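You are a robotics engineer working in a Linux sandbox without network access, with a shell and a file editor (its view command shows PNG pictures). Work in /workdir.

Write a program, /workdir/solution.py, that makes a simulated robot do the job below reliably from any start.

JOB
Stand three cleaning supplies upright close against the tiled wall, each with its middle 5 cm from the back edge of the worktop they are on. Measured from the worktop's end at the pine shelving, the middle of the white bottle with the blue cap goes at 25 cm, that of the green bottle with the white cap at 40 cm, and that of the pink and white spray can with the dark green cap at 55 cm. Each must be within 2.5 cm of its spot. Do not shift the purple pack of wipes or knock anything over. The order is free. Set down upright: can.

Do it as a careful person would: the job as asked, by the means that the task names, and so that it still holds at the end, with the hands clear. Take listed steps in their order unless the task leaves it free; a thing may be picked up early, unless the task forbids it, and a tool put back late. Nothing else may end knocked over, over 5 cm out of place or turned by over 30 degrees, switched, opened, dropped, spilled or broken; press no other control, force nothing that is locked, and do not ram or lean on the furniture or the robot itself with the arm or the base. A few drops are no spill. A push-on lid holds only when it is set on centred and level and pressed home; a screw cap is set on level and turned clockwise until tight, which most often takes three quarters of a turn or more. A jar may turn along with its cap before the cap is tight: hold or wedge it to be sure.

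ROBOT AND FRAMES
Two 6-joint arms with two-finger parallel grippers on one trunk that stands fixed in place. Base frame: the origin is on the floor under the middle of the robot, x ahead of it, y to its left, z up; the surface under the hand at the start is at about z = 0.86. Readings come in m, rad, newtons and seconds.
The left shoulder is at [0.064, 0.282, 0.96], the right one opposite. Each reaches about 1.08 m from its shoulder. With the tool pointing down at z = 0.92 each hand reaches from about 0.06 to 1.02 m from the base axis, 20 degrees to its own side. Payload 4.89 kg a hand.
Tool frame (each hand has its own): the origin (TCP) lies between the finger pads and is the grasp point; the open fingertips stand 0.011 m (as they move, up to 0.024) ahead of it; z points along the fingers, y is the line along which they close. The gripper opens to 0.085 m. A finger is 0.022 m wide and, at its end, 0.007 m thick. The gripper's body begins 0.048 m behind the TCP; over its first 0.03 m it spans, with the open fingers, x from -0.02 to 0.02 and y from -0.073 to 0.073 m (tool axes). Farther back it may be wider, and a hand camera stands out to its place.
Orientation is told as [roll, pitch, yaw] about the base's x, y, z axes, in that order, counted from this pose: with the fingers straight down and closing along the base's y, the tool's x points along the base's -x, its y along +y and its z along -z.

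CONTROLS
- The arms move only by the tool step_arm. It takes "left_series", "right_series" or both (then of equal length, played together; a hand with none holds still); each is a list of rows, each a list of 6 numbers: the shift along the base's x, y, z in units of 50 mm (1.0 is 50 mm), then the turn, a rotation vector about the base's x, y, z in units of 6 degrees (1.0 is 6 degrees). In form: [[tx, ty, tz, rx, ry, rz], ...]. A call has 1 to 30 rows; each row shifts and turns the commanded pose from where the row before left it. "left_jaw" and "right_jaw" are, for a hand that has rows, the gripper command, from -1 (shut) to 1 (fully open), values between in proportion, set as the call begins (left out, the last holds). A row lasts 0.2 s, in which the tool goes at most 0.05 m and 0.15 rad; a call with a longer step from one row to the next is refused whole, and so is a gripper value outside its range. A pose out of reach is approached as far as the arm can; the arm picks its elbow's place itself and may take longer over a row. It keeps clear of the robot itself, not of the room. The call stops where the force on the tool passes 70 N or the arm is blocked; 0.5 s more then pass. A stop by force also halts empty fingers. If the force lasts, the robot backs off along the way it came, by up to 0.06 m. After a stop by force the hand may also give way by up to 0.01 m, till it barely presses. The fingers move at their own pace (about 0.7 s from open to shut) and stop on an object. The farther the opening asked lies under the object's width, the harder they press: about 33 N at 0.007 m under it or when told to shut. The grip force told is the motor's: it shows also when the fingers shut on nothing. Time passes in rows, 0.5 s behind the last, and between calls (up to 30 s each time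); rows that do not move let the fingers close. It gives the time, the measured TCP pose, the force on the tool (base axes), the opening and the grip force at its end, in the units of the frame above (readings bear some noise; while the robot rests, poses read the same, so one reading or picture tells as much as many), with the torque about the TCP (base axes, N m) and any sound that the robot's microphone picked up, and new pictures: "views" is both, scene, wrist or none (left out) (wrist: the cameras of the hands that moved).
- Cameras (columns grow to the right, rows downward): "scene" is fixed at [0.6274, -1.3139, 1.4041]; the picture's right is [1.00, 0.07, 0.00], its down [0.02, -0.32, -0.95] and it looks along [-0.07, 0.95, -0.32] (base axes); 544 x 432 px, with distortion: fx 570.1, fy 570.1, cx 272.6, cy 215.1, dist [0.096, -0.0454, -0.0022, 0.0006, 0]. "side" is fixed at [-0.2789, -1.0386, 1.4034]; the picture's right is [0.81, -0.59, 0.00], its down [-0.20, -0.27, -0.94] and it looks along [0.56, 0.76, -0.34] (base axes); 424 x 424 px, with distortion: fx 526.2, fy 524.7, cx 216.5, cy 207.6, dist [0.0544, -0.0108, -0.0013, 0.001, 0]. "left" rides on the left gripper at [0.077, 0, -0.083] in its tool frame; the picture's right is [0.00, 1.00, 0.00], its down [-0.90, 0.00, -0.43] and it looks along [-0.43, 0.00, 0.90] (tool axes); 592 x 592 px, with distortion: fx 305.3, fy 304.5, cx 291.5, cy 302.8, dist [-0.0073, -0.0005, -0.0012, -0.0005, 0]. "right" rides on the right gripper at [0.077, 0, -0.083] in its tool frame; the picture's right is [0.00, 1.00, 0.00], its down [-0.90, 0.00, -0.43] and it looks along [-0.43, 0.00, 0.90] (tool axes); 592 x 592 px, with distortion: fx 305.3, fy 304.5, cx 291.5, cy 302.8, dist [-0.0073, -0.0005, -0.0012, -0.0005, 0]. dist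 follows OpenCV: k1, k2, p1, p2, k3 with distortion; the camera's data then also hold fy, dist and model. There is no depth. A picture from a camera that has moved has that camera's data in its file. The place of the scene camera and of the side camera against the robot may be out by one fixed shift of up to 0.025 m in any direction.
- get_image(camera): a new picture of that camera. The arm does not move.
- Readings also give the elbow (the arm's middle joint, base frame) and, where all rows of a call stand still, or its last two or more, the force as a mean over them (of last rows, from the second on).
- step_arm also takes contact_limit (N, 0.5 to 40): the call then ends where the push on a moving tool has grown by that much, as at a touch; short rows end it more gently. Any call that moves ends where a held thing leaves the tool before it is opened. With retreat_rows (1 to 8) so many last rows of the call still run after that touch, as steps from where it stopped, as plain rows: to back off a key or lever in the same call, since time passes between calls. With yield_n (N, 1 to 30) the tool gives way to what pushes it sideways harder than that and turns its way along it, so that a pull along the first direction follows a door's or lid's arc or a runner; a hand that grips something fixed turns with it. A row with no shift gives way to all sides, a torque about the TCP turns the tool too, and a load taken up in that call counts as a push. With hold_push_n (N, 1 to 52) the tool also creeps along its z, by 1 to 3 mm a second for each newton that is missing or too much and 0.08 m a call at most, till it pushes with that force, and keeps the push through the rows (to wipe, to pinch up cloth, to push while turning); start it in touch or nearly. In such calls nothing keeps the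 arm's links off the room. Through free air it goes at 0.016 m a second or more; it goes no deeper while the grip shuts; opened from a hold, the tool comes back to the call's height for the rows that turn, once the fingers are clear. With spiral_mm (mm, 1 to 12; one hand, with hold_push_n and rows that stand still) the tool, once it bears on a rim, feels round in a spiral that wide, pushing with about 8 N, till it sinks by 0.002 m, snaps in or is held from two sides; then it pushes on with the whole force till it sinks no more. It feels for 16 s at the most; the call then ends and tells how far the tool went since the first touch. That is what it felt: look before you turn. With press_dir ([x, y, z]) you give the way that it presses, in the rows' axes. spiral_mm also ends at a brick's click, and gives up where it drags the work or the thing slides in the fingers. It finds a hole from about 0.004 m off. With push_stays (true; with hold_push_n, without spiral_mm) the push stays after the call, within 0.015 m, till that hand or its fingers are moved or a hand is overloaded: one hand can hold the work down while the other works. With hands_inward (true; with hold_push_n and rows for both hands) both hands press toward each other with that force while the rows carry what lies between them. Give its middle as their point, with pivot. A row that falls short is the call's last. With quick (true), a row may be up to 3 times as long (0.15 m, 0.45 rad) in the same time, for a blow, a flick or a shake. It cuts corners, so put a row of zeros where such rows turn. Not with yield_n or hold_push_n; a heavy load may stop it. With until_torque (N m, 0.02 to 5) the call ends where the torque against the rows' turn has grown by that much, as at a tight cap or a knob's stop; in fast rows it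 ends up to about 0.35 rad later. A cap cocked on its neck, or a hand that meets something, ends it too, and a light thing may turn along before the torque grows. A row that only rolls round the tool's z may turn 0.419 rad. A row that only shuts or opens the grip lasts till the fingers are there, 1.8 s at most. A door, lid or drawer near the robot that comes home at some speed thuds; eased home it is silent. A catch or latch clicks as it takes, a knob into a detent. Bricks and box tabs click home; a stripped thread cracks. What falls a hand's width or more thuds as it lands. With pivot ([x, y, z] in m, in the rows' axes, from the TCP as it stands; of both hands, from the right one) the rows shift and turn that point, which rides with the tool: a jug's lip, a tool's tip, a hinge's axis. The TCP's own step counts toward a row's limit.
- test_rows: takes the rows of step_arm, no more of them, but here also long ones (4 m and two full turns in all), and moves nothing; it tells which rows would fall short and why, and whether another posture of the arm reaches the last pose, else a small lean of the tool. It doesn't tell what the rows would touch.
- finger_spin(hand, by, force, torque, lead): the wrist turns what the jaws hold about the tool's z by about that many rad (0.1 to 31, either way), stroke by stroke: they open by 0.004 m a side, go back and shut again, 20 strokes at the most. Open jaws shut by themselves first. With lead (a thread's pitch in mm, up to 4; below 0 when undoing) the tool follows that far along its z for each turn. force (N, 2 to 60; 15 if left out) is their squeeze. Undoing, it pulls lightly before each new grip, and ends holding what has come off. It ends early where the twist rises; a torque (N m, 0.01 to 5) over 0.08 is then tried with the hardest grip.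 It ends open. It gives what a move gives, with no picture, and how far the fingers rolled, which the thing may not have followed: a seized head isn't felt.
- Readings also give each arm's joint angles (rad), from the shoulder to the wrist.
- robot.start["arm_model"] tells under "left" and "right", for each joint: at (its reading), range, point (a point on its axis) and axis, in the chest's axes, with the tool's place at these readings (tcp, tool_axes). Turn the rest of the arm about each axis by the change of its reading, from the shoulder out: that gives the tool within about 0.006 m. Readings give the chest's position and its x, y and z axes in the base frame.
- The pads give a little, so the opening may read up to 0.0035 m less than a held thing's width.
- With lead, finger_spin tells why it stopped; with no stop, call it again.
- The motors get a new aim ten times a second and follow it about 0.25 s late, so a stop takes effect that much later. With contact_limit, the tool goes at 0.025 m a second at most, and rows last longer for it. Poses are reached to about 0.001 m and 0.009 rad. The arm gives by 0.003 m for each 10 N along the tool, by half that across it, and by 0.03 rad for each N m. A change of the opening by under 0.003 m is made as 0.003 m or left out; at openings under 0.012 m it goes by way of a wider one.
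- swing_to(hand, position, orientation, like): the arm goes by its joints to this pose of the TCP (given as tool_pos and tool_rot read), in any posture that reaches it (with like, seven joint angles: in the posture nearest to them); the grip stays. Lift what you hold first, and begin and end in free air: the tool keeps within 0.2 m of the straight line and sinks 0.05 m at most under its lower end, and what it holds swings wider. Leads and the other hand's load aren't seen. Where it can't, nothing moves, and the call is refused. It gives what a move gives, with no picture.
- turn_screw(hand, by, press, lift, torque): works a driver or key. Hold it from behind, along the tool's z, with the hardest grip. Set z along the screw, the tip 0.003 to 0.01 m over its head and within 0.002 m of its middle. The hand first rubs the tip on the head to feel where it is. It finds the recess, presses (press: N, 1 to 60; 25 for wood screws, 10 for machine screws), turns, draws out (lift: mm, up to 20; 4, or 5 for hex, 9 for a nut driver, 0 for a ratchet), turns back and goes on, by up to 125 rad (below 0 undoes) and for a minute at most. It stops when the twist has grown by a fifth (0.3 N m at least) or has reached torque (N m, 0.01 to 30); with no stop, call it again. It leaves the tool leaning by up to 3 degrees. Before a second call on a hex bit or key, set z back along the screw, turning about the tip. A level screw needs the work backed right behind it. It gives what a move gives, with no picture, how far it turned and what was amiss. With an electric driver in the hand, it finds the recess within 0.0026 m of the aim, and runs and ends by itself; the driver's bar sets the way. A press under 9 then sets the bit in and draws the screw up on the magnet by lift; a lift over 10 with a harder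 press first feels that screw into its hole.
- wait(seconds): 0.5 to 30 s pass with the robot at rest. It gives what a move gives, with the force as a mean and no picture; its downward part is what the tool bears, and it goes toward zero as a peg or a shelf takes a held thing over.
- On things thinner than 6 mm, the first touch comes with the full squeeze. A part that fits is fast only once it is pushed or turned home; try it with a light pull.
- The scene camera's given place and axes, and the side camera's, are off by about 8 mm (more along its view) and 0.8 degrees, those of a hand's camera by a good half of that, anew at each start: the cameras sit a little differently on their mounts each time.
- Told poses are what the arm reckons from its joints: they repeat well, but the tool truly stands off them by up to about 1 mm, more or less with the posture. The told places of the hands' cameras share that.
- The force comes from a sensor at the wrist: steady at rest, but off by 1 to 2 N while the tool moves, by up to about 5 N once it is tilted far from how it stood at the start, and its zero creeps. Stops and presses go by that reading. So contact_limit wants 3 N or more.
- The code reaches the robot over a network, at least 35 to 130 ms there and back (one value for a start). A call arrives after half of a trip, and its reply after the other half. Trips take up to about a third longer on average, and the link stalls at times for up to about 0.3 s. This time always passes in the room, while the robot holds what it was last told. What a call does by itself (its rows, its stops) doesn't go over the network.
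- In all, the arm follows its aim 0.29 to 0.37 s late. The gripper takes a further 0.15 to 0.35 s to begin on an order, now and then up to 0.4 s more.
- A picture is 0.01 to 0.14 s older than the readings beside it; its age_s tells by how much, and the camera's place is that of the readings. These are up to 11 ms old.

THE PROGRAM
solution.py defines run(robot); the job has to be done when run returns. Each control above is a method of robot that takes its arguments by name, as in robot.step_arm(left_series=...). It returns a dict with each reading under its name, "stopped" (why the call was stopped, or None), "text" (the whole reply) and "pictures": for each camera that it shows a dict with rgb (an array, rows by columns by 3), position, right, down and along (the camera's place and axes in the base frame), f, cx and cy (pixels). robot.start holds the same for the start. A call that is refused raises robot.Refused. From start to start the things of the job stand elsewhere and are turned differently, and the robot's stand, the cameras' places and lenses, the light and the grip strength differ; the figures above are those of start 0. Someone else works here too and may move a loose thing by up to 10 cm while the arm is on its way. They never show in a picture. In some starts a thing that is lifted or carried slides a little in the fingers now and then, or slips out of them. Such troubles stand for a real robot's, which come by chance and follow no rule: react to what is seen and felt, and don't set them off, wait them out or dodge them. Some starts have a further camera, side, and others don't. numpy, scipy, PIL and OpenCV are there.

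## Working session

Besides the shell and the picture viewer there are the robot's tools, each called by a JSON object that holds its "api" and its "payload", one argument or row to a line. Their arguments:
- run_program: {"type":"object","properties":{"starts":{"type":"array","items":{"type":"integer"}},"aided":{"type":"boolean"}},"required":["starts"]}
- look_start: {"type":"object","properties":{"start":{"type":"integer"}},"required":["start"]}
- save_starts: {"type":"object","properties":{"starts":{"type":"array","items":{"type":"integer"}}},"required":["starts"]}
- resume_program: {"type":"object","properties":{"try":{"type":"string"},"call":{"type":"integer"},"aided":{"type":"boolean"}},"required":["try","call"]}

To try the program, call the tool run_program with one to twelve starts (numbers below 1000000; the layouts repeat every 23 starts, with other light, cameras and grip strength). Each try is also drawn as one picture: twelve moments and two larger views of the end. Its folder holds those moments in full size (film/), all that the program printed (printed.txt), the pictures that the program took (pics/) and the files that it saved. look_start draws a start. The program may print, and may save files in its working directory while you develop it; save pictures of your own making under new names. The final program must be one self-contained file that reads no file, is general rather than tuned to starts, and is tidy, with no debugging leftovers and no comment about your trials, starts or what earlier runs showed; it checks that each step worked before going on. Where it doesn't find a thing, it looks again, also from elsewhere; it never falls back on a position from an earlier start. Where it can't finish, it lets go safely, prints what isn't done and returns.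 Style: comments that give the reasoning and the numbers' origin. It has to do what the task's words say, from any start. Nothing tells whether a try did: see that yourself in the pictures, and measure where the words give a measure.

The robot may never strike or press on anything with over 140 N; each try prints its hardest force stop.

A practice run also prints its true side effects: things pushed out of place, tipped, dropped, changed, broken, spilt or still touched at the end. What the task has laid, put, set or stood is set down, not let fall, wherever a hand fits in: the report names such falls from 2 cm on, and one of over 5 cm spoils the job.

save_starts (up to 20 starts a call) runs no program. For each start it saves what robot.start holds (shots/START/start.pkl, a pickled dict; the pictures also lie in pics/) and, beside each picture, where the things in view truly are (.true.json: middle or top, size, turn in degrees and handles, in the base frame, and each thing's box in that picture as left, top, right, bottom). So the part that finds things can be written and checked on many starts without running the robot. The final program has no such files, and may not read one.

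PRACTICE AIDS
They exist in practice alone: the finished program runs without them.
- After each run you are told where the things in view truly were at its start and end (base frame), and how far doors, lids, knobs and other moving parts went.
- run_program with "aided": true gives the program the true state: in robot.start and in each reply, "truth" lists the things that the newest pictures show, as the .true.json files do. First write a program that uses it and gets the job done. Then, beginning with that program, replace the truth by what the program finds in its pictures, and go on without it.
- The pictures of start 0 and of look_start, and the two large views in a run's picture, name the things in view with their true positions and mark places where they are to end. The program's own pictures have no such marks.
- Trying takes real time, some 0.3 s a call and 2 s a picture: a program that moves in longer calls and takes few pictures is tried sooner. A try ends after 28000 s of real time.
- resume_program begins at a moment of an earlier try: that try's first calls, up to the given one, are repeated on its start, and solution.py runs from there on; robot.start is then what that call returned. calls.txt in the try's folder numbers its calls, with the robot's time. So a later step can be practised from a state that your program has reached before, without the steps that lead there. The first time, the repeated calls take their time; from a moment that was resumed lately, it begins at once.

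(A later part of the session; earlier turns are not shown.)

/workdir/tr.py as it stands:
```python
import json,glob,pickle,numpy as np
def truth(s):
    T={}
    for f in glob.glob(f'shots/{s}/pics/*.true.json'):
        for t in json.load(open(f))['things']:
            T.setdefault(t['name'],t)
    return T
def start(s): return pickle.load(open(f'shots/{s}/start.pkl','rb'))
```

```bash
cd /workdir; cat > mont.py <<'E'
import cv2,numpy as np,sys
def mont(files,out,cols=2,h=600):
    ims=[]
    for f in files:
        im=cv2.imread(f) if isinstance(f,str) else f
        s=h/max(im.shape[:2]); im=cv2.resize(im,None,fx=s,fy=s,interpolation=cv2.INTER_AREA if s<1 else cv2.INTER_CUBIC)
        c=np.zeros((h,h,3),np.uint8); c[:im.shape[0],:im.shape[1]]=im[:h,:h]
        if isinstance(f,str): cv2.putText(c,f.split('/')[-1][:-4],(5,h-8),0,0.6,(0,255,255),2)
        ims.append(c)
    while len(ims)%cols: ims.append(np.zeros((h,h,3),np.uint8))
    cv2.imwrite(out,np.vstack([np.hstack(ims[i:i+cols]) for i in range(0,len(ims),cols)]))
if __name__=='__main__':
    mont(sys.argv[4:],sys.argv[1],int(sys.argv[2]),int(sys.argv[3]))
E
python3 mont.py pics/a.png 2 650 runs/003_start3/pics/*.png; python3 mont.py pics/b.png 2 650 runs/004_start9/pics/*.png
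python3 -c "
from tr import *
for s in [0,3,9]:
  T=truth(s)
  for n,t in T.items(): print(s,{k:v for k,v in t.items() if k not in('box',)})
"
```

```text
0 {'name': 'cream cleaner', 'centre': [0.537, 0.163, 0.963], 'size': [0.08, 0.046, 0.205], 'yaw': 0.0, 'tilt': 0, 'foot_top_z': [0.86, 1.065]}
0 {'name': 'kitchen unit worktop', 'top': [0.591, -0.253, 0.86], 'size': [1.292, 0.776], 'yaw': -90.0}
0 {'name': 'washing-up liquid', 'centre': [0.321, 0.037, 0.972], 'size': [0.078, 0.05, 0.225], 'yaw': 0.0, 'tilt': 0, 'foot_top_z': [0.86, 1.085]}
0 {'name': 'air freshener can', 'centre': [0.447, -0.073, 0.957], 'size': [0.057, 0.057, 0.195], 'yaw': 23.0, 'tilt': 0, 'foot_top_z': [0.86, 1.055]}
0 {'name': 'pack of floor wipes', 'centre': [0.311, -0.351, 0.886], 'size': [0.215, 0.112, 0.053], 'yaw': 109.0, 'tilt': 0, 'foot_top_z': [0.86, 0.913]}
0 {'name': 'cream cleaner flip lid', 'centre': [0.537, 0.163, 1.07], 'handles': [[0.537, 0.141, 1.067]], 'moves': 'turns', 'axis': [-1.0, 0.0, 0.0], 'pivot': [0.537, 0.183, 1.067], 'now': -0.0, 'shut_open': [0.0, 150.0]}
0 {'name': 'towel roll', 'centre': [0.616, 0.48, 1.051], 'corners': [[0.674, 0.514, 1.063], [0.56, 0.51, 1.072], [0.567, 0.443, 1.084], [0.675, 0.445, 1.084]], 'top_z': 1.142}
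0 {'name': 'steel scourer', 'centre': [0.64, -0.28, 0.877], 'corners': [[0.64, -0.244, 0.877], [0.604, -0.28, 0.877], [0.64, -0.315, 0.877], [0.676, -0.281, 0.877]], 'top_z': 0.894}
0 {'name': 'vinegar bowl', 'centre': [0.55, -0.39, 0.894], 'size': [0.15, 0.148, 0.068], 'yaw': 0.0, 'tilt': 0, 'foot_top_z': [0.86, 0.928]}
0 {'name': 'vinegar mister button', 'centre': [0.703, 0.37, 0.981], 'handles': [[0.703, 0.37, 0.987]], 'moves': 'slides', 'axis': [0.0, 0.0, -1.0], 'now': -0.0, 'shut_open': [0.0, 0.004]}
0 {'name': 'vinegar mister cap', 'centre': [0.703, 0.37, 0.978], 'size': [0.022, 0.022, 0.029], 'yaw': -70.0, 'tilt': 0, 'foot_top_z': [0.964, 0.993]}
0 {'name': 'sponge', 'centre': [0.53, -0.22, 0.876], 'corners': [[0.568, -0.181, 0.863], [0.48, -0.2, 0.863], [0.492, -0.259, 0.863], [0.58, -0.24, 0.889]], 'top_z': 0.892}
0 {'name': 'wooden scrubbing brush', 'centre': [0.54, 0.23, 0.907], 'size': [0.049, 0.048, 0.094], 'yaw': 0.0, 'tilt': 0, 'foot_top_z': [0.86, 0.954]}
0 {'name': 'water mister button', 'centre': [0.734, 0.321, 0.981], 'handles': [[0.734, 0.321, 0.987]], 'moves': 'slides', 'axis': [0.0, 0.0, -1.0], 'now': -0.0, 'shut_open': [0.0, 0.004]}
0 {'name': 'water mister cap', 'centre': [0.734, 0.321, 0.978], 'size': [0.022, 0.022, 0.029], 'yaw': -70.0, 'tilt': 0, 'foot_top_z': [0.964, 0.993]}
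0 {'name': 'lid', 'centre': [0.447, -0.073, 1.05], 'size': [0.057, 0.057, 0.052], 'yaw': 23.0, 'tilt': 0, 'foot_top_z': [1.024, 1.076]}
3 {'name': 'cream cleaner', 'centre': [0.118, 0.122, 0.82], 'size': [0.08, 0.046, 0.205], 'yaw': -20.0, 'tilt': 90, 'foot_top_z': [0.796, 0.843]}
3 {'name': 'kitchen unit worktop', 'top': [0.591, -0.203, 0.86], 'size': [1.292, 0.776], 'yaw': -90.0}
3 {'name': 'washing-up liquid', 'centre': [0.397, 0.0, 0.972], 'size': [0.078, 0.05, 0.225], 'yaw': 0.0, 'tilt': 0, 'foot_top_z': [0.86, 1.085]}
3 {'name': 'air freshener can', 'centre': [0.383, 0.151, 0.957], 'size': [0.057, 0.057, 0.195], 'yaw': -107.0, 'tilt': 0, 'foot_top_z': [0.86, 1.055]}
3 {'name': 'pack of floor wipes', 'centre': [0.338, -0.381, 0.886], 'size': [0.215, 0.112, 0.053], 'yaw': 48.0, 'tilt': 0, 'foot_top_z': [0.86, 0.913]}
3 {'name': 'lid', 'centre': [0.383, 0.151, 1.05], 'size': [0.057, 0.057, 0.052], 'yaw': -107.0, 'tilt': 0, 'foot_top_z': [1.024, 1.076]}
3 {'name': 'wooden scrubbing brush', 'centre': [0.54, 0.28, 0.907], 'size': [0.049, 0.048, 0.094], 'yaw': 0.0, 'tilt': 0, 'foot_top_z': [0.86, 0.954]}
3 {'name': 'towel roll', 'centre': [0.616, 0.53, 1.051], 'corners': [[0.674, 0.564, 1.063], [0.56, 0.56, 1.072], [0.567, 0.493, 1.084], [0.675, 0.496, 1.084]], 'top_z': 1.142}
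3 {'name': 'sponge', 'centre': [0.53, -0.17, 0.876], 'corners': [[0.568, -0.131, 0.863], [0.48, -0.15, 0.863], [0.492, -0.209, 0.863], [0.58, -0.19, 0.889]], 'top_z': 0.892}
3 {'name': 'vinegar mister button', 'centre': [0.703, 0.42, 0.981], 'handles': [[0.703, 0.42, 0.987]], 'moves': 'slides', 'axis': [0.0, 0.0, -1.0], 'now': -0.0, 'shut_open': [0.0, 0.004]}
3 {'name': 'vinegar mister cap', 'centre': [0.703, 0.42, 0.978], 'size': [0.022, 0.022, 0.029], 'yaw': -70.0, 'tilt': 0, 'foot_top_z': [0.964, 0.993]}
3 {'name': 'water mister button', 'centre': [0.734, 0.371, 0.981], 'handles': [[0.734, 0.371, 0.987]], 'moves': 'slides', 'axis': [0.0, 0.0, -1.0], 'now': -0.0, 'shut_open': [0.0, 0.004]}
3 {'name': 'water mister cap', 'centre': [0.734, 0.371, 0.978], 'size': [0.022, 0.022, 0.029], 'yaw': -70.0, 'tilt': 0, 'foot_top_z': [0.964, 0.993]}
3 {'name': 'sign slider', 'centre': [0.592, 0.573, 1.278], 'handles': [[0.592, 0.572, 1.278]], 'moves': 'slides', 'axis': [1.0, 0.0, 0.0], 'now': 0.0, 'shut_open': [0.0, 0.058]}
3 {'name': 'steel scourer', 'centre': [0.64, -0.23, 0.877], 'corners': [[0.64, -0.194, 0.877], [0.604, -0.23, 0.877], [0.64, -0.265, 0.877], [0.676, -0.231, 0.877]], 'top_z': 0.894}
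3 {'name': 'vinegar bowl', 'centre': [0.55, -0.34, 0.894], 'size': [0.15, 0.148, 0.068], 'yaw': 0.0, 'tilt': 0, 'foot_top_z': [0.86, 0.928]}
9 {'name': 'cream cleaner', 'centre': [0.318, 0.048, 0.963], 'size': [0.08, 0.046, 0.205], 'yaw': 0.0, 'tilt': 0, 'foot_top_z': [0.86, 1.065]}
9 {'name': 'kitchen unit worktop', 'top': [0.641, -0.303, 0.86], 'size': [1.292, 0.776], 'yaw': -90.0}
9 {'name': 'washing-up liquid', 'centre': [0.853, -0.149, 0.885], 'size': [0.078, 0.05, 0.225], 'yaw': 150.0, 'tilt': 90, 'foot_top_z': [0.858, 0.912]}
9 {'name': 'air freshener can', 'centre': [0.442, -0.351, 0.957], 'size': [0.057, 0.057, 0.195], 'yaw': -45.0, 'tilt': 0, 'foot_top_z': [0.86, 1.055]}
9 {'name': 'pack of floor wipes', 'centre': [0.354, -0.67, 0.886], 'size': [0.215, 0.112, 0.053], 'yaw': 89.0, 'tilt': 0, 'foot_top_z': [0.86, 0.913]}
9 {'name': 'cream cleaner flip lid', 'centre': [0.318, 0.048, 1.07], 'handles': [[0.318, 0.026, 1.067]], 'moves': 'turns', 'axis': [-1.0, 0.0, 0.0], 'pivot': [0.318, 0.068, 1.067], 'now': -0.0, 'shut_open': [0.0, 150.0]}
9 {'name': 'lid', 'centre': [0.442, -0.351, 1.05], 'size': [0.057, 0.057, 0.052], 'yaw': -45.0, 'tilt': 0, 'foot_top_z': [1.024, 1.076]}
9 {'name': 'vinegar bowl', 'centre': [0.6, -0.44, 0.894], 'size': [0.15, 0.148, 0.068], 'yaw': 0.0, 'tilt': 0, 'foot_top_z': [0.86, 0.928]}
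9 {'name': 'steel scourer', 'centre': [0.69, -0.33, 0.877], 'corners': [[0.69, -0.294, 0.877], [0.654, -0.33, 0.877], [0.69, -0.365, 0.877], [0.726, -0.331, 0.877]], 'top_z': 0.894}
9 {'name': 'water jug', 'centre': [0.83, -0.44, 0.965], 'size': [0.175, 0.119, 0.21], 'yaw': -160.0, 'tilt': 0, 'foot_top_z': [0.86, 1.07], 'handles': [[0.754, -0.468, 0.994]]}
9 {'name': 'sponge', 'centre': [0.58, -0.27, 0.876], 'corners': [[0.618, -0.231, 0.863], [0.53, -0.25, 0.863], [0.542, -0.309, 0.863], [0.63, -0.29, 0.889]], 'top_z': 0.892}
9 {'name': 'mug', 'centre': [0.59, -0.61, 0.907], 'size': [0.116, 0.078, 0.095], 'yaw': 150.0, 'tilt': 0, 'foot_top_z': [0.86, 0.955], 'handles': [[0.544, -0.583, 0.915]]}
9 {'name': 'wooden scrubbing brush', 'centre': [0.59, 0.18, 0.907], 'size': [0.049, 0.048, 0.094], 'yaw': 0.0, 'tilt': 0, 'foot_top_z': [0.86, 0.954]}
9 {'name': 'spray arm', 'centre': [0.595, -0.07, 0.868], 'size': [0.244, 0.04, 0.017], 'yaw': 84.0, 'tilt': 0, 'foot_top_z': [0.86, 0.877]}
9 {'name': 'nail brush', 'centre': [0.665, -0.08, 0.877], 'size': [0.095, 0.036, 0.034], 'yaw': 88.0, 'tilt': 0, 'foot_top_z': [0.86, 0.894]}
```

View /workdir/pics/a.png

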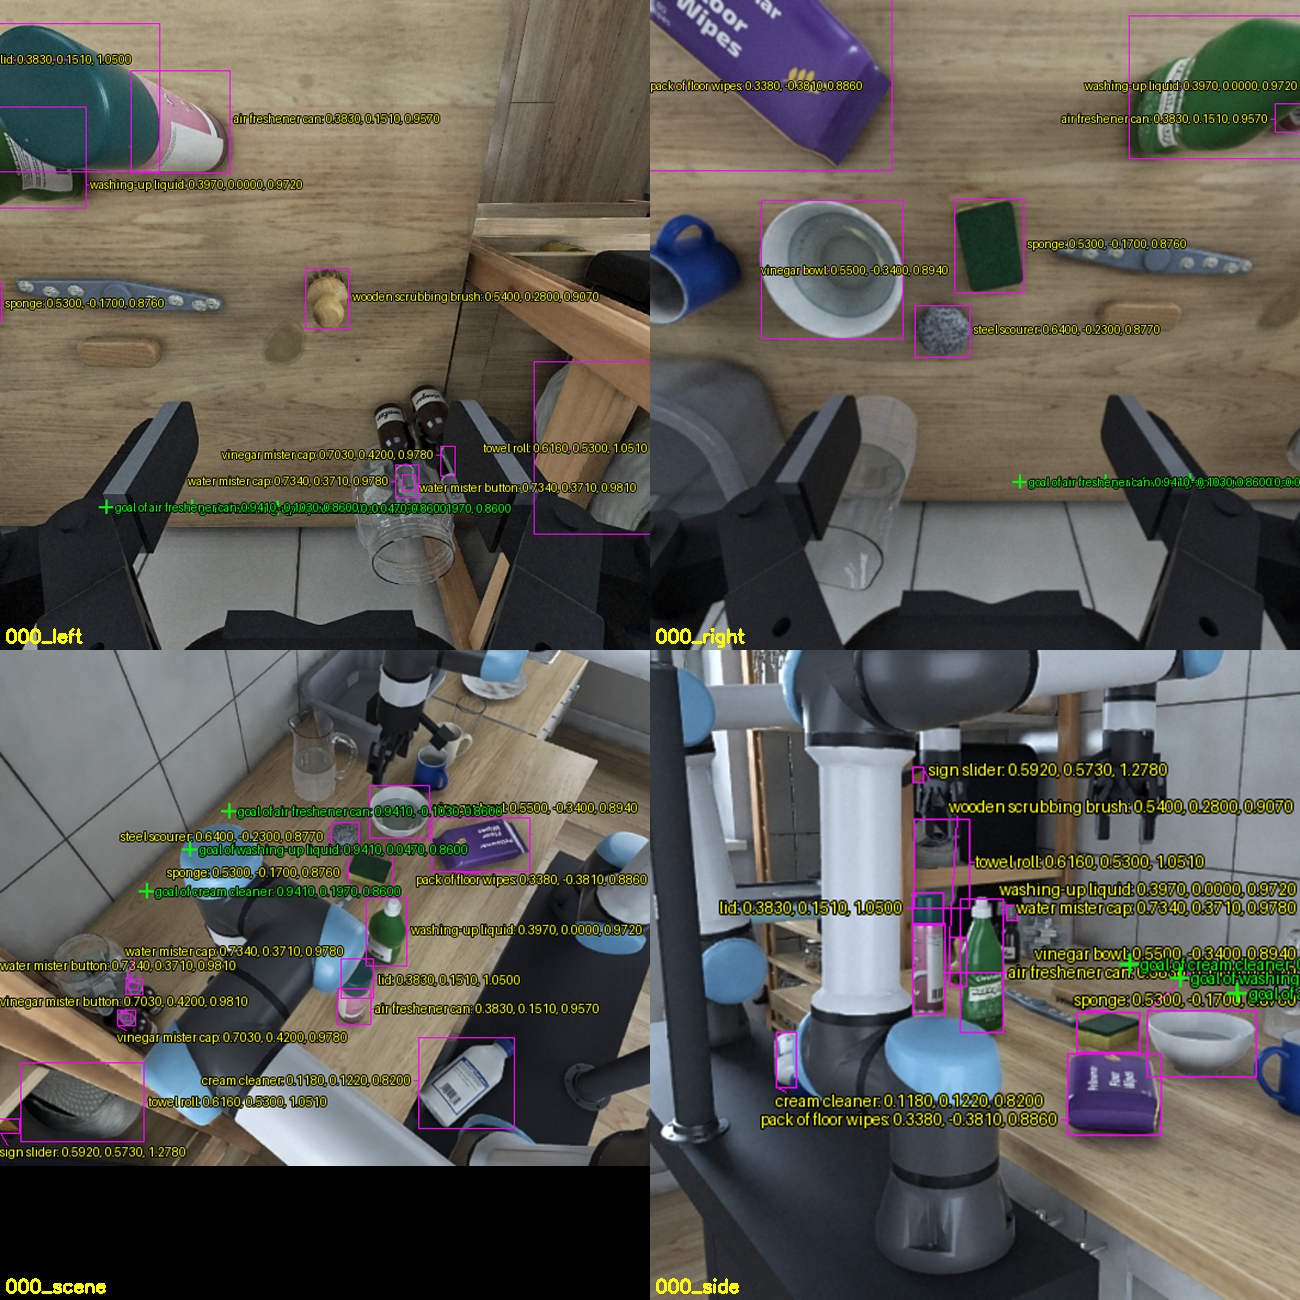

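View /workdir/pics/b.png

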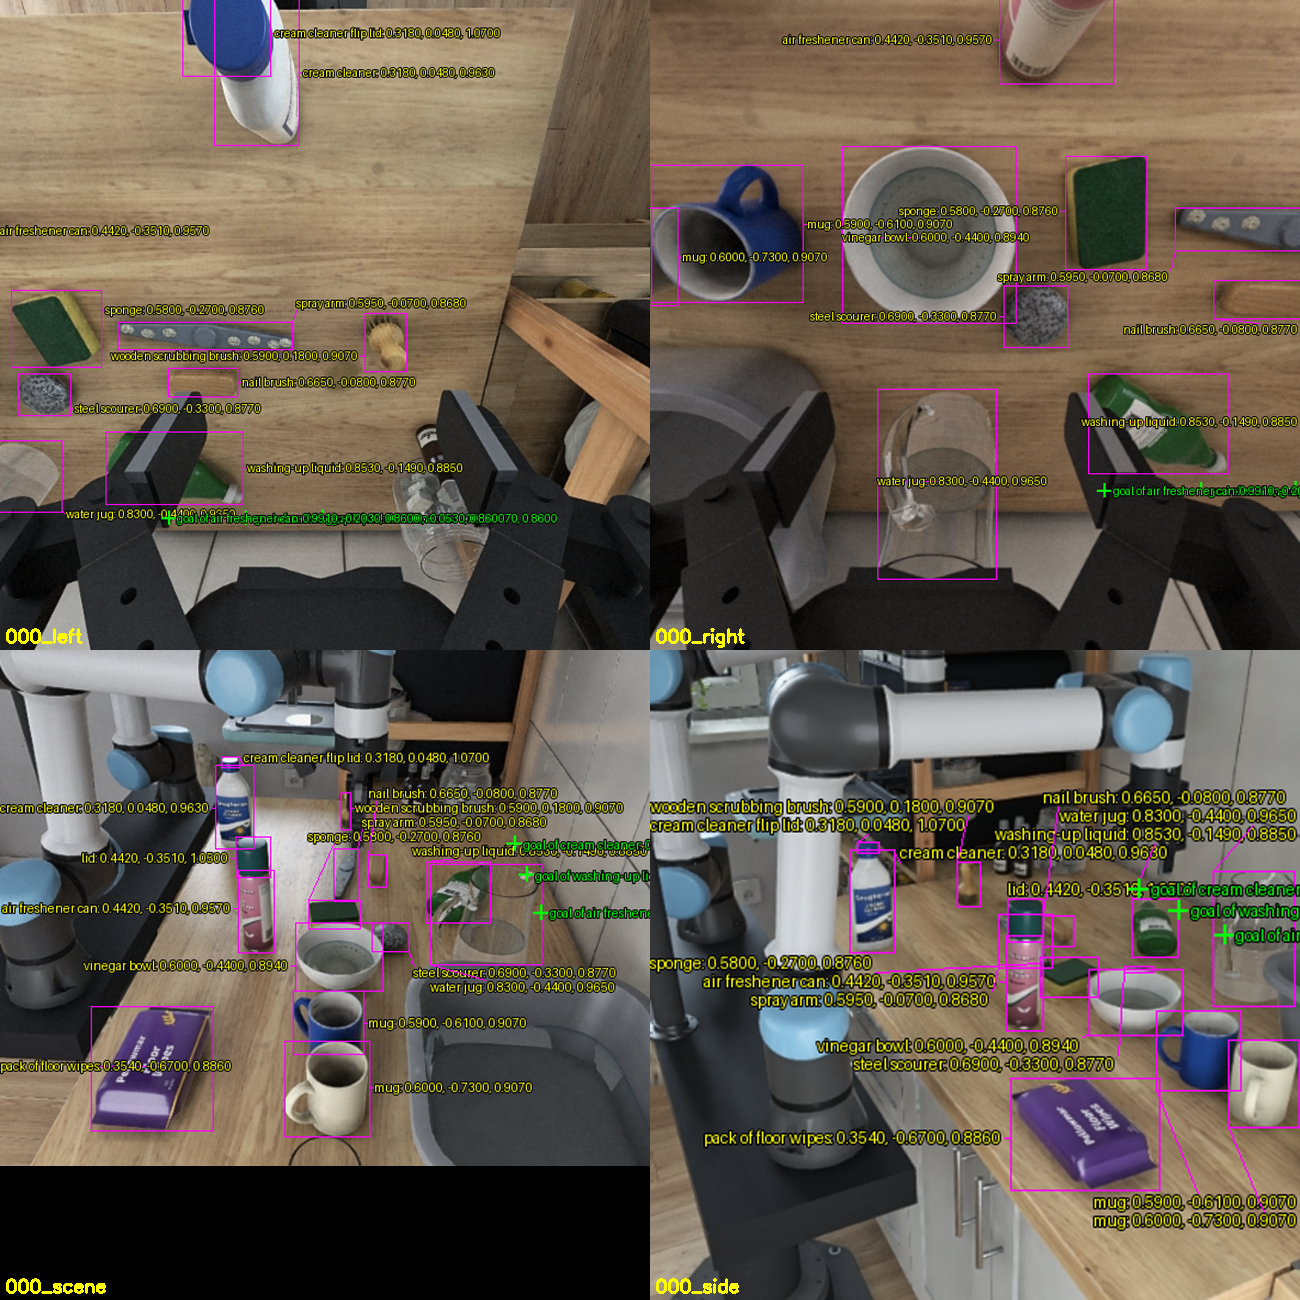

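```bash
cd /workdir; cat > solution.py <<'E'
import numpy as np
from scipy.spatial.transform import Rotation as Rot
R0=np.diag([-1.,1,-1])
def ori(tilt,yaw): return Rot.from_euler('yz',[-tilt,yaw],degrees=True).as_matrix()@R0
class B:
    def __init__(s,robot): s.r=robot; s.last=robot.start
    def pose(s,h): return np.array(s.last[h+'_tool_pos']),Rot.from_euler('xyz',s.last[h+'_tool_rot']).as_matrix()@R0
    def go(s,views=None,**t):
        d={}
        for h,(p,R) in t.items():
            p0,Ra=s.pose(h); d[h]=np.r_[(np.array(p)-p0)/.05,Rot.from_matrix(R@Ra.T).as_rotvec()/np.radians(6)]
        n=int(max(max(np.linalg.norm(v[:3])/.8,np.linalg.norm(v[3:])/1.2) for v in d.values()))+1
        a={h+'_series':[list(v/n)]*n+[[0]*6]*2 for h,v in d.items()}
        if views: a['views']=views
        s.last=s.r.step_arm(**a)
        for h in t: print(h,np.round(t[h][0],3),s.last[h+'_tool_pos'],s.last[h+'_tool_rot'],s.last[h+'_joint angles'],s.last['stopped'],s.last['clock'])
def run(robot):
    b=B(robot)
    pl,_=b.pose('left'); pr,_=b.pose('right')
    b.go(left=([pl[0]-.03,pl[1],1.3],ori(0,0)),right=([pr[0],pr[1],1.3],ori(0,0)))
    b.go('both',left=([.38,.25,1.36],ori(0,0)),right=([.38,-.25,1.36],ori(0,0)))
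    print(b.last['text'])
    print(robot.test_rows(right_series=[[4,0,0,0,0,0],[10,0,0,0,0,0]]))
    b.go('both',left=([.40,.2,1.4],ori(35,0)),right=([.40,-.2,1.4],ori(35,0)))
    b.go('wrist',left=([.35,.2,1.45],ori(60,30)),right=([.55,-.2,1.4],ori(35,0)))
    b.go('wrist',left=([.3,.3,1.4],ori(20,30)),right=([.55,-.1,1.4],ori(50,45)))
    b.go('wrist',left=([.25,.3,1.4],ori(-30,0)),right=([.3,-.1,1.35],ori(-40,0)))
    b.go('wrist',right=([.5,-.25,1.3],ori(0,0)))
    b.go('wrist',right=([.42,-.12,1.25],ori(50,90)))
    b.go('wrist',right=([.32,-.12,1.15],ori(55,90)))
    b.go('wrist',right=([.54,-.02,1.15],ori(55,90)))
    b.go('wrist',right=([.54,-.02,1.25],ori(55,90)))
    b.go('wrist',right=([.3,-.05,1.25],ori(55,0)))
    b.go('wrist',right=([.3,.163,1.2],ori(55,0)))
E
```

```text
(no output)
```

{"api": "run_program", "payload": {
  "starts": [0]
}}

```text
start 0: the program ran to its end; ended at 35 s after 14 calls; force stops 0; side effects: none; picture: runs/005_start0/film.png
truly, at the start (base frame, m): cream cleaner middle [0.537, 0.163, 0.963], turned 0.0 degrees; kitchen unit worktop top [0.591, -0.253, 0.86], turned -90.0 degrees; washing-up liquid middle [0.321, 0.037, 0.972], turned 0.0 degrees; air freshener can middle [0.447, -0.073, 0.957], turned 23.0 degrees; pack of floor wipes middle [0.311, -0.351, 0.886], turned 109.0 degrees; cream cleaner flip lid middle [0.537, 0.163, 1.07], turned to -0.0 degrees (shut 0.0, open 150.0); towel roll middle [0.616, 0.48, 1.051]; steel scourer middle [0.64, -0.28, 0.877]; vinegar bowl middle [0.55, -0.39, 0.894], turned 0.0 degrees; vinegar mister button middle [0.703, 0.37, 0.981], slid to -0.0 (shut 0.0, open 0.004); vinegar mister cap middle [0.703, 0.37, 0.978], turned -70.0 degrees; sponge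 middle [0.53, -0.22, 0.876]; wooden scrubbing brush middle [0.54, 0.23, 0.907], turned 0.0 degrees; water mister button middle [0.734, 0.321, 0.981], slid to -0.0 (shut 0.0, open 0.004); water mister cap middle [0.734, 0.321, 0.978], turned -70.0 degrees; lid middle [0.447, -0.073, 1.05], turned 23.0 degrees
truly, at the end (base frame, m): cream cleaner middle [0.537, 0.163, 0.963], turned 0.0 degrees; washing-up liquid middle [0.321, 0.037, 0.972], turned 0.0 degrees; air freshener can middle [0.447, -0.073, 0.957], turned 23.0 degrees; pack of floor wipes middle [0.311, -0.351, 0.886], turned 109.0 degrees; cream cleaner flip lid middle [0.537, 0.163, 1.07], turned to -0.0 degrees (shut 0.0, open 150.0); lid middle [0.447, -0.073, 1.05], turned 23.0 degrees; wooden scrubbing brush middle [0.54, 0.23, 0.907], turned 0.0 degrees; sesame jar middle [0.582, 0.518, 1.544], turned -90.0 degrees; sign slider middle [0.592, 0.523, 1.278], slid to 0.0 (shut 0.0, open 0.058); spray arm middle [0.545, -0.02, 0.868], turned 84.0 degrees
truly, parts that move: cream cleaner flip lid turns from 0 (shut) to 150 (open) degrees: -0 at the start, -0 to -0 on the way, -0 at the end; vinegar mister button slides from 0 (shut) to 4 (open) mm: -0 at the start, -0 to -0 on the way, -0 at the end; water mister button slides from 0 (shut) to 4 (open) mm: -0 at the start, -0 to -0 on the way, -0 at the end; sign slider slides from 0 (shut) to 58 (open) mm: 0 at the start, 0 to 0 on the way, 0 at the end; sesame jar clip turns from 0 (shut) to 80 (open) degrees: -0 at the start, -0 to -0 on the way, -0 at the end; top kitchen unit drawer slides from 0 (shut) to 655 (open) mm: 0 at the start, 0 to 0 on the way, 0 at the end
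]
right joints allow a turn about the tool's z of: [2.793, -3.142]
chest position: [-0.0002, -0.0001, 0.96]
chest axes: [[1.0, 0.0, 0.0], [0.0, 1.0, 0.0], [0.0, 0.0, 1.0]]
{'stopped': None, 'text': 'right hand would fall short: row 2 (row 2: joint 3 at its end (1 is at the shoulder); short by 0.421 m and 0.0 rad; no clear posture reaches the last pose from here)', 'right hand would fall short': 'row 2 (row 2: joint 3 at its end (1 is at the shoulder); short by 0.421 m and 0.0 rad; no clear posture reaches the last pose from here)', 'pictures': {}}
left [0.4 0.2 1.4] [0.4001, 0.1998, 1.4007] [0.002, -0.614, 0.0] [0.367, -0.386, 0.0, 1.45, 1.646, 1.78, 0.305] None 6.8
right [ 0.4 -0.2  1.4] [0.4, -0.2001, 1.4002] [0.002, -0.613, -0.002] [0.365, -0.387, 0.0, 1.452, 1.646, 1.777, 0.304] None 6.8
left [0.35 0.2  1.45] [0.3501, 0.1997, 1.4497] [-0.007, -1.044, 0.525] [0.845, -0.314, 0.0, 1.426, 1.45, 2.578, 1.178] None 9.2
right [ 0.55 -0.2   1.4 ] [0.5501, -0.2001, 1.4] [0.001, -0.611, -0.002] [0.23, -0.115, 0.0, 1.267, 1.751, 1.702, 0.19] None 9.2
left [0.3 0.3 1.4] [0.2991, 0.2998, 1.4] [0.003, -0.345, 0.522] [0.154, -0.478, 0.0, 1.312, 1.105, 1.787, 0.646] None 12.0
right [ 0.55 -0.1   1.4 ] [0.55, -0.1006, 1.4004] [0.0, -0.874, 0.786] [0.147, -0.159, 0.0, 1.454, 2.061, 1.096, -0.445] None 12.0
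left [0.25 0.3  1.4 ] [0.2503, 0.2994, 1.3994] [0.003, 0.522, 0.001] [-0.042, -0.136, 0.0, 0.918, 0.26, 1.595, -0.035] None 16.0
right [ 0.3  -0.1   1.35] [0.2992, -0.1001, 1.3497] [0.0, 0.7, 0.002] [0.414, 0.206, 0.0, 0.77, 0.318, 1.309, 0.323] None 16.0
right [ 0.5  -0.25  1.3 ] [0.5002, -0.2498, 1.2999] [-0.003, 0.0, -0.002] [0.082, -0.016, 0.0, 1.173, 1.159, 1.574, 0.084] None 18.6
right [ 0.42 -0.12  1.25] [0.4204, -0.1197, 1.2497] [-0.007, -0.874, 1.583] [-0.056, -0.323, 0.0, 1.768, 1.377, 0.698, -1.667] None 22.6
right [ 0.32 -0.12  1.15] [0.32, -0.1196, 1.1497] [0.011, -0.958, 1.559] [-0.124, -0.614, 0.0, 2.187, 1.398, 0.625, -1.777] None 24.7
right [ 0.54 -0.02  1.15] [0.5405, -0.0201, 1.1495] [0.005, -0.96, 1.569] [0.138, 0.073, 0.0, 1.794, 2.054, 0.623, -1.339] None 27.3
right [ 0.54 -0.02  1.25] [0.5391, -0.0205, 1.2508] [-0.009, -0.961, 1.579] [0.136, 0.028, 0.0, 1.58, 1.803, 0.623, -1.339] None 29.1
right [ 0.3  -0.05  1.25] [0.3, -0.0499, 1.2492] [-0.003, -0.96, 0.002] [1.091, -0.302, 0.0, 1.957, 2.236, 2.386, 0.834] None 32.9
right [0.3   0.163 1.2  ] [0.2998, 0.1474, 1.203] [0.0, -0.96, -0.003] [1.26, 0.183, 0.0, 1.583, 2.173, 2.466, 1.066] None 35.0
```

```bash
cd /workdir; ls runs/005_start0 runs/005_start0/pics | head -80; head -40 runs/005_start0/printed.txt; cat runs/005_start0/calls.txt | cut -c1-200 | head -5; python3 mont.py pics/a.png 3 592 $(ls runs/005_start0/pics/*left.png | head -6) $(ls runs/005_start0/pics/*right.png | head -6)
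```

```text
runs/005_start0:
calls.txt
film
film.png
pics
printed.txt
solution.py

runs/005_start0/pics:
000_left.json
000_left.png
000_right.json
000_right.png
000_scene.json
000_scene.png
000_side.json
000_side.png
002_left.json
002_left.png
002_right.json
002_right.png
002_scene.json
002_scene.png
004_left.json
004_left.png
004_right.json
004_right.png
004_scene.json
004_scene.png
005_left.json
005_left.png
005_right.json
005_right.png
006_left.json
006_left.png
006_right.json
006_right.png
008_left.json
008_left.png
008_right.json
008_right.png
009_right.json
009_right.png
011_right.json
011_right.png
012_right.json
012_right.png
014_right.json
014_right.png
015_right.json
015_right.png
016_right.json
016_right.png
018_right.json
018_right.png
left [0.496 0.3   1.3  ] [0.4961, 0.2995, 1.2997] [0.0, 0.0, 0.0] [-0.031, -0.063, 0.0, 1.22, 1.157, 1.571, -0.031] None 2.1
right [ 0.595 -0.294  1.3  ] [0.5943, -0.2939, 1.2992] [0.0, 0.002, 0.0] [-0.014, 0.18, 0.0, 0.962, 1.14, 1.571, -0.016] None 2.1
left [0.38 0.25 1.36] [0.3807, 0.2506, 1.3598] [0.0, 0.0, 0.0] [0.106, -0.199, 0.0, 1.157, 0.958, 1.571, 0.106] None 4.5
right [ 0.38 -0.25  1.36] [0.3807, -0.2501, 1.3603] [-0.001, -0.002, 0.0] [0.11, -0.199, 0.0, 1.157, 0.96, 1.573, 0.11] None 4.5
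clock: 4.5
left_tool_pos: [0.3807, 0.2506, 1.3598]
left_tool_rot: [0.0, 0.0, 0.0]
left_ft_force: [0.3, 0.2, 0.0]
left_mean force: [-0.14, -0.37, 0.08]
left_wrist_torque: [-0.03, 0.06, 0.01]
left_gripper_width: 0.0852
left_gripper_force: 0.1
left_joint angles: [0.106, -0.199, 0.0, 1.157, 0.958, 1.571, 0.106]
left_elbow: [-0.0238, 0.422, 1.3769]
right_tool_pos: [0.3807, -0.2501, 1.3603]
right_tool_rot: [-0.001, -0.002, 0.0]
right_ft_force: [0.3, -0.1, -0.1]
right_mean force: [-0.44, 0.35, -0.63]
right_wrist_torque: [0.02, 0.04, -0.01]
right_gripper_width: 0.0852
right_gripper_force: 0.0
right_joint angles: [0.11, -0.199, 0.0, 1.157, 0.96, 1.573, 0.11]
right_elbow: [-0.0238, -0.422, 1.377]
left joints allow a turn about the tool's z of: [3.142, -2.793]
right joints allow a turn about the tool's z of: [2.793, -3.142]
chest position: [-0.0002, -0.0001, 0.96]
chest axes: [[1.0, 0.0, 0.0], [0.0, 1.0, 0.0], [0.0, 0.0, 1.0]]
{'stopped': None, 'text': 'right hand would fall short: row 2 (row 2: joint 3 at its end (1 is at the shoulder); short by 0.421 m and 0.0 rad; no clear posture reaches the last pose from here)', 'right hand would fall short': 'row 2 (row 2: joint 3 at its end (1 is at the shoulder); short by 0.421 m and 0.0 rad; no clear posture reaches the last pose from here)', 'pictures': {}}
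left [0.4 0.2 1.4] [0.4001, 0.1998, 1.4007] [0.002, -0.614, 0.0] [0.367, -0.386, 0.0, 1.45, 1.646, 1.78, 0.305] None 6.8
right [ 0.4 -0.2  1.4] [0.4, -0.2001, 1.4002] [0.002, -0.613, -0.002] [0.365, -0.387, 0.0, 1.452, 1.646, 1.777, 0.304] None 6.8
left [0.35 0.2  1.45] [0.3501, 0.1997, 1.4497] [-0.007, -1.044, 0.525] [0.845, -0.314, 0.0, 1.426, 1.45, 2.578, 1.178] None 9.2
right [ 0.55 -0.2   1.4 ] [0.5501, -0.2001, 1.4] [0.001, -0.611, -0.002] [0.23, -0.115, 0.0, 1.267, 1.751, 1.702, 0.19] None 9.2
left [0.3 0.3 1.4] [0.2991, 0.2998, 1.4] [0.003, -0.345, 0.522] [0.154, -0.478, 0.0, 1.312, 1.105, 1.787, 0.646] None 12.0
right [ 0.55 -0.1   1.4 ] [0.55, -0.1006, 1.4004] [0.0, -0.874, 0.786] [0.147, -0.159, 0.0, 1.454, 2.061, 1.096, -0.445] None 12.0
left [0.25 0.3  1.4 ] [0.2503, 0.2994, 1.3994] [0.003, 0.522, 0.001] [-0.042, -0.136, 0.0, 0.918, 0.26, 1.595, -0.035] None 16.0
right [ 0.3  -0.1   1.35] [0.2992, -0.1001, 1.3497] [0.0, 0.7, 0.002] [0.414, 0.206, 0.0, 0.77, 0.318, 1.309, 0.323] None 16.0
right [ 0.5  -0.25  1.3 ] [0.5002, -0.2498, 1.2999] [-0.003, 0.0, -0.002] [0.082, -0.016, 0.0, 1.173, 1.159, 1.574, 0.084] None 18.6
right [ 0.42 -0.12  1.25] [0.4204, -0.1197, 1.2497] [-0.007, -0.874, 1.583] [-0.056, -0.323, 0.0, 1.768, 1.377, 0.698, -1.667] None 22.6
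right [ 0.32 -0.12  1.15] [0.32, -0.1196, 1.1497] [0.011, -0.958, 1.559] [-0.124, -0.614, 0.0, 2.187, 1.398, 0.625, -1.777] None 24.7
right [ 0.54 -0.02  1.15] [0.5405, -0.0201, 1.1495] [0.005, -0.96, 1.569] [0.138, 0.073, 0.0, 1.794, 2.054, 0.623, -1.339] None 27.3
1 2.1 s step_arm
2 4.5 s step_arm
3 4.7 s test_rows
4 6.8 s step_arm
5 9.2 s step_arm
```

View /workdir/pics/a.png

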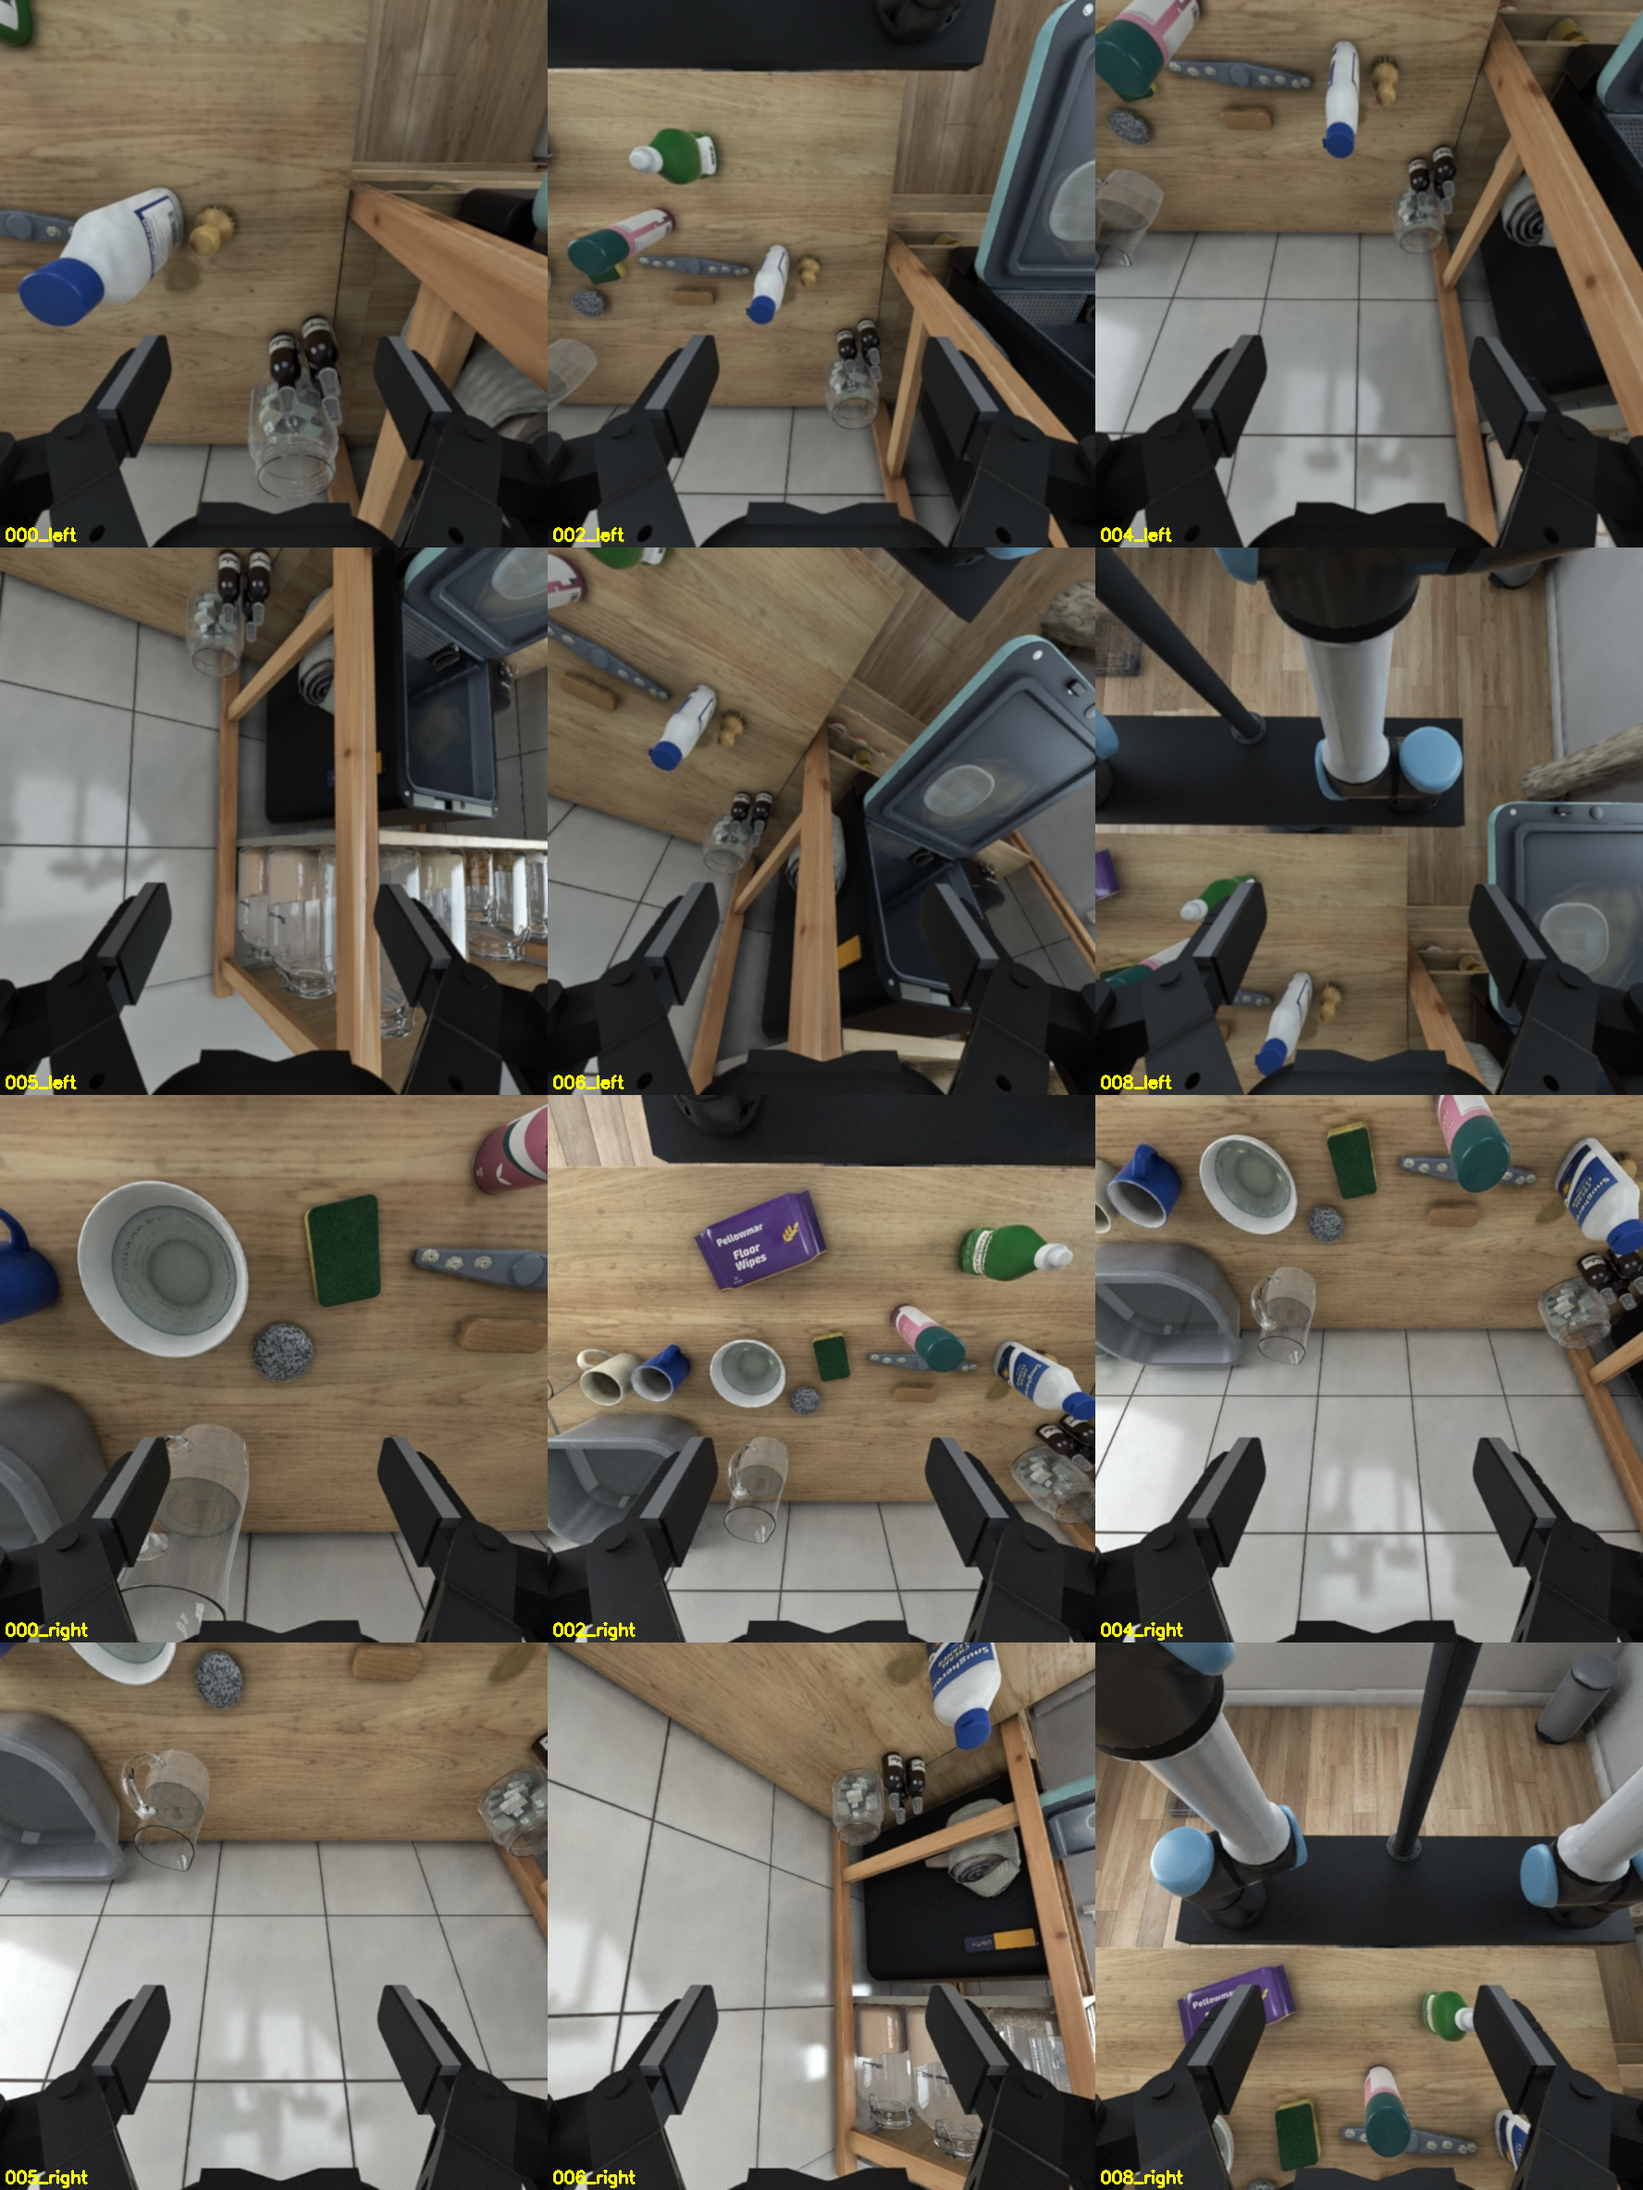

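```bash
cd /workdir; python3 mont.py pics/a.png 3 592 $(ls runs/005_start0/pics/*right.png | tail -6)
```

```text
(no output)
```

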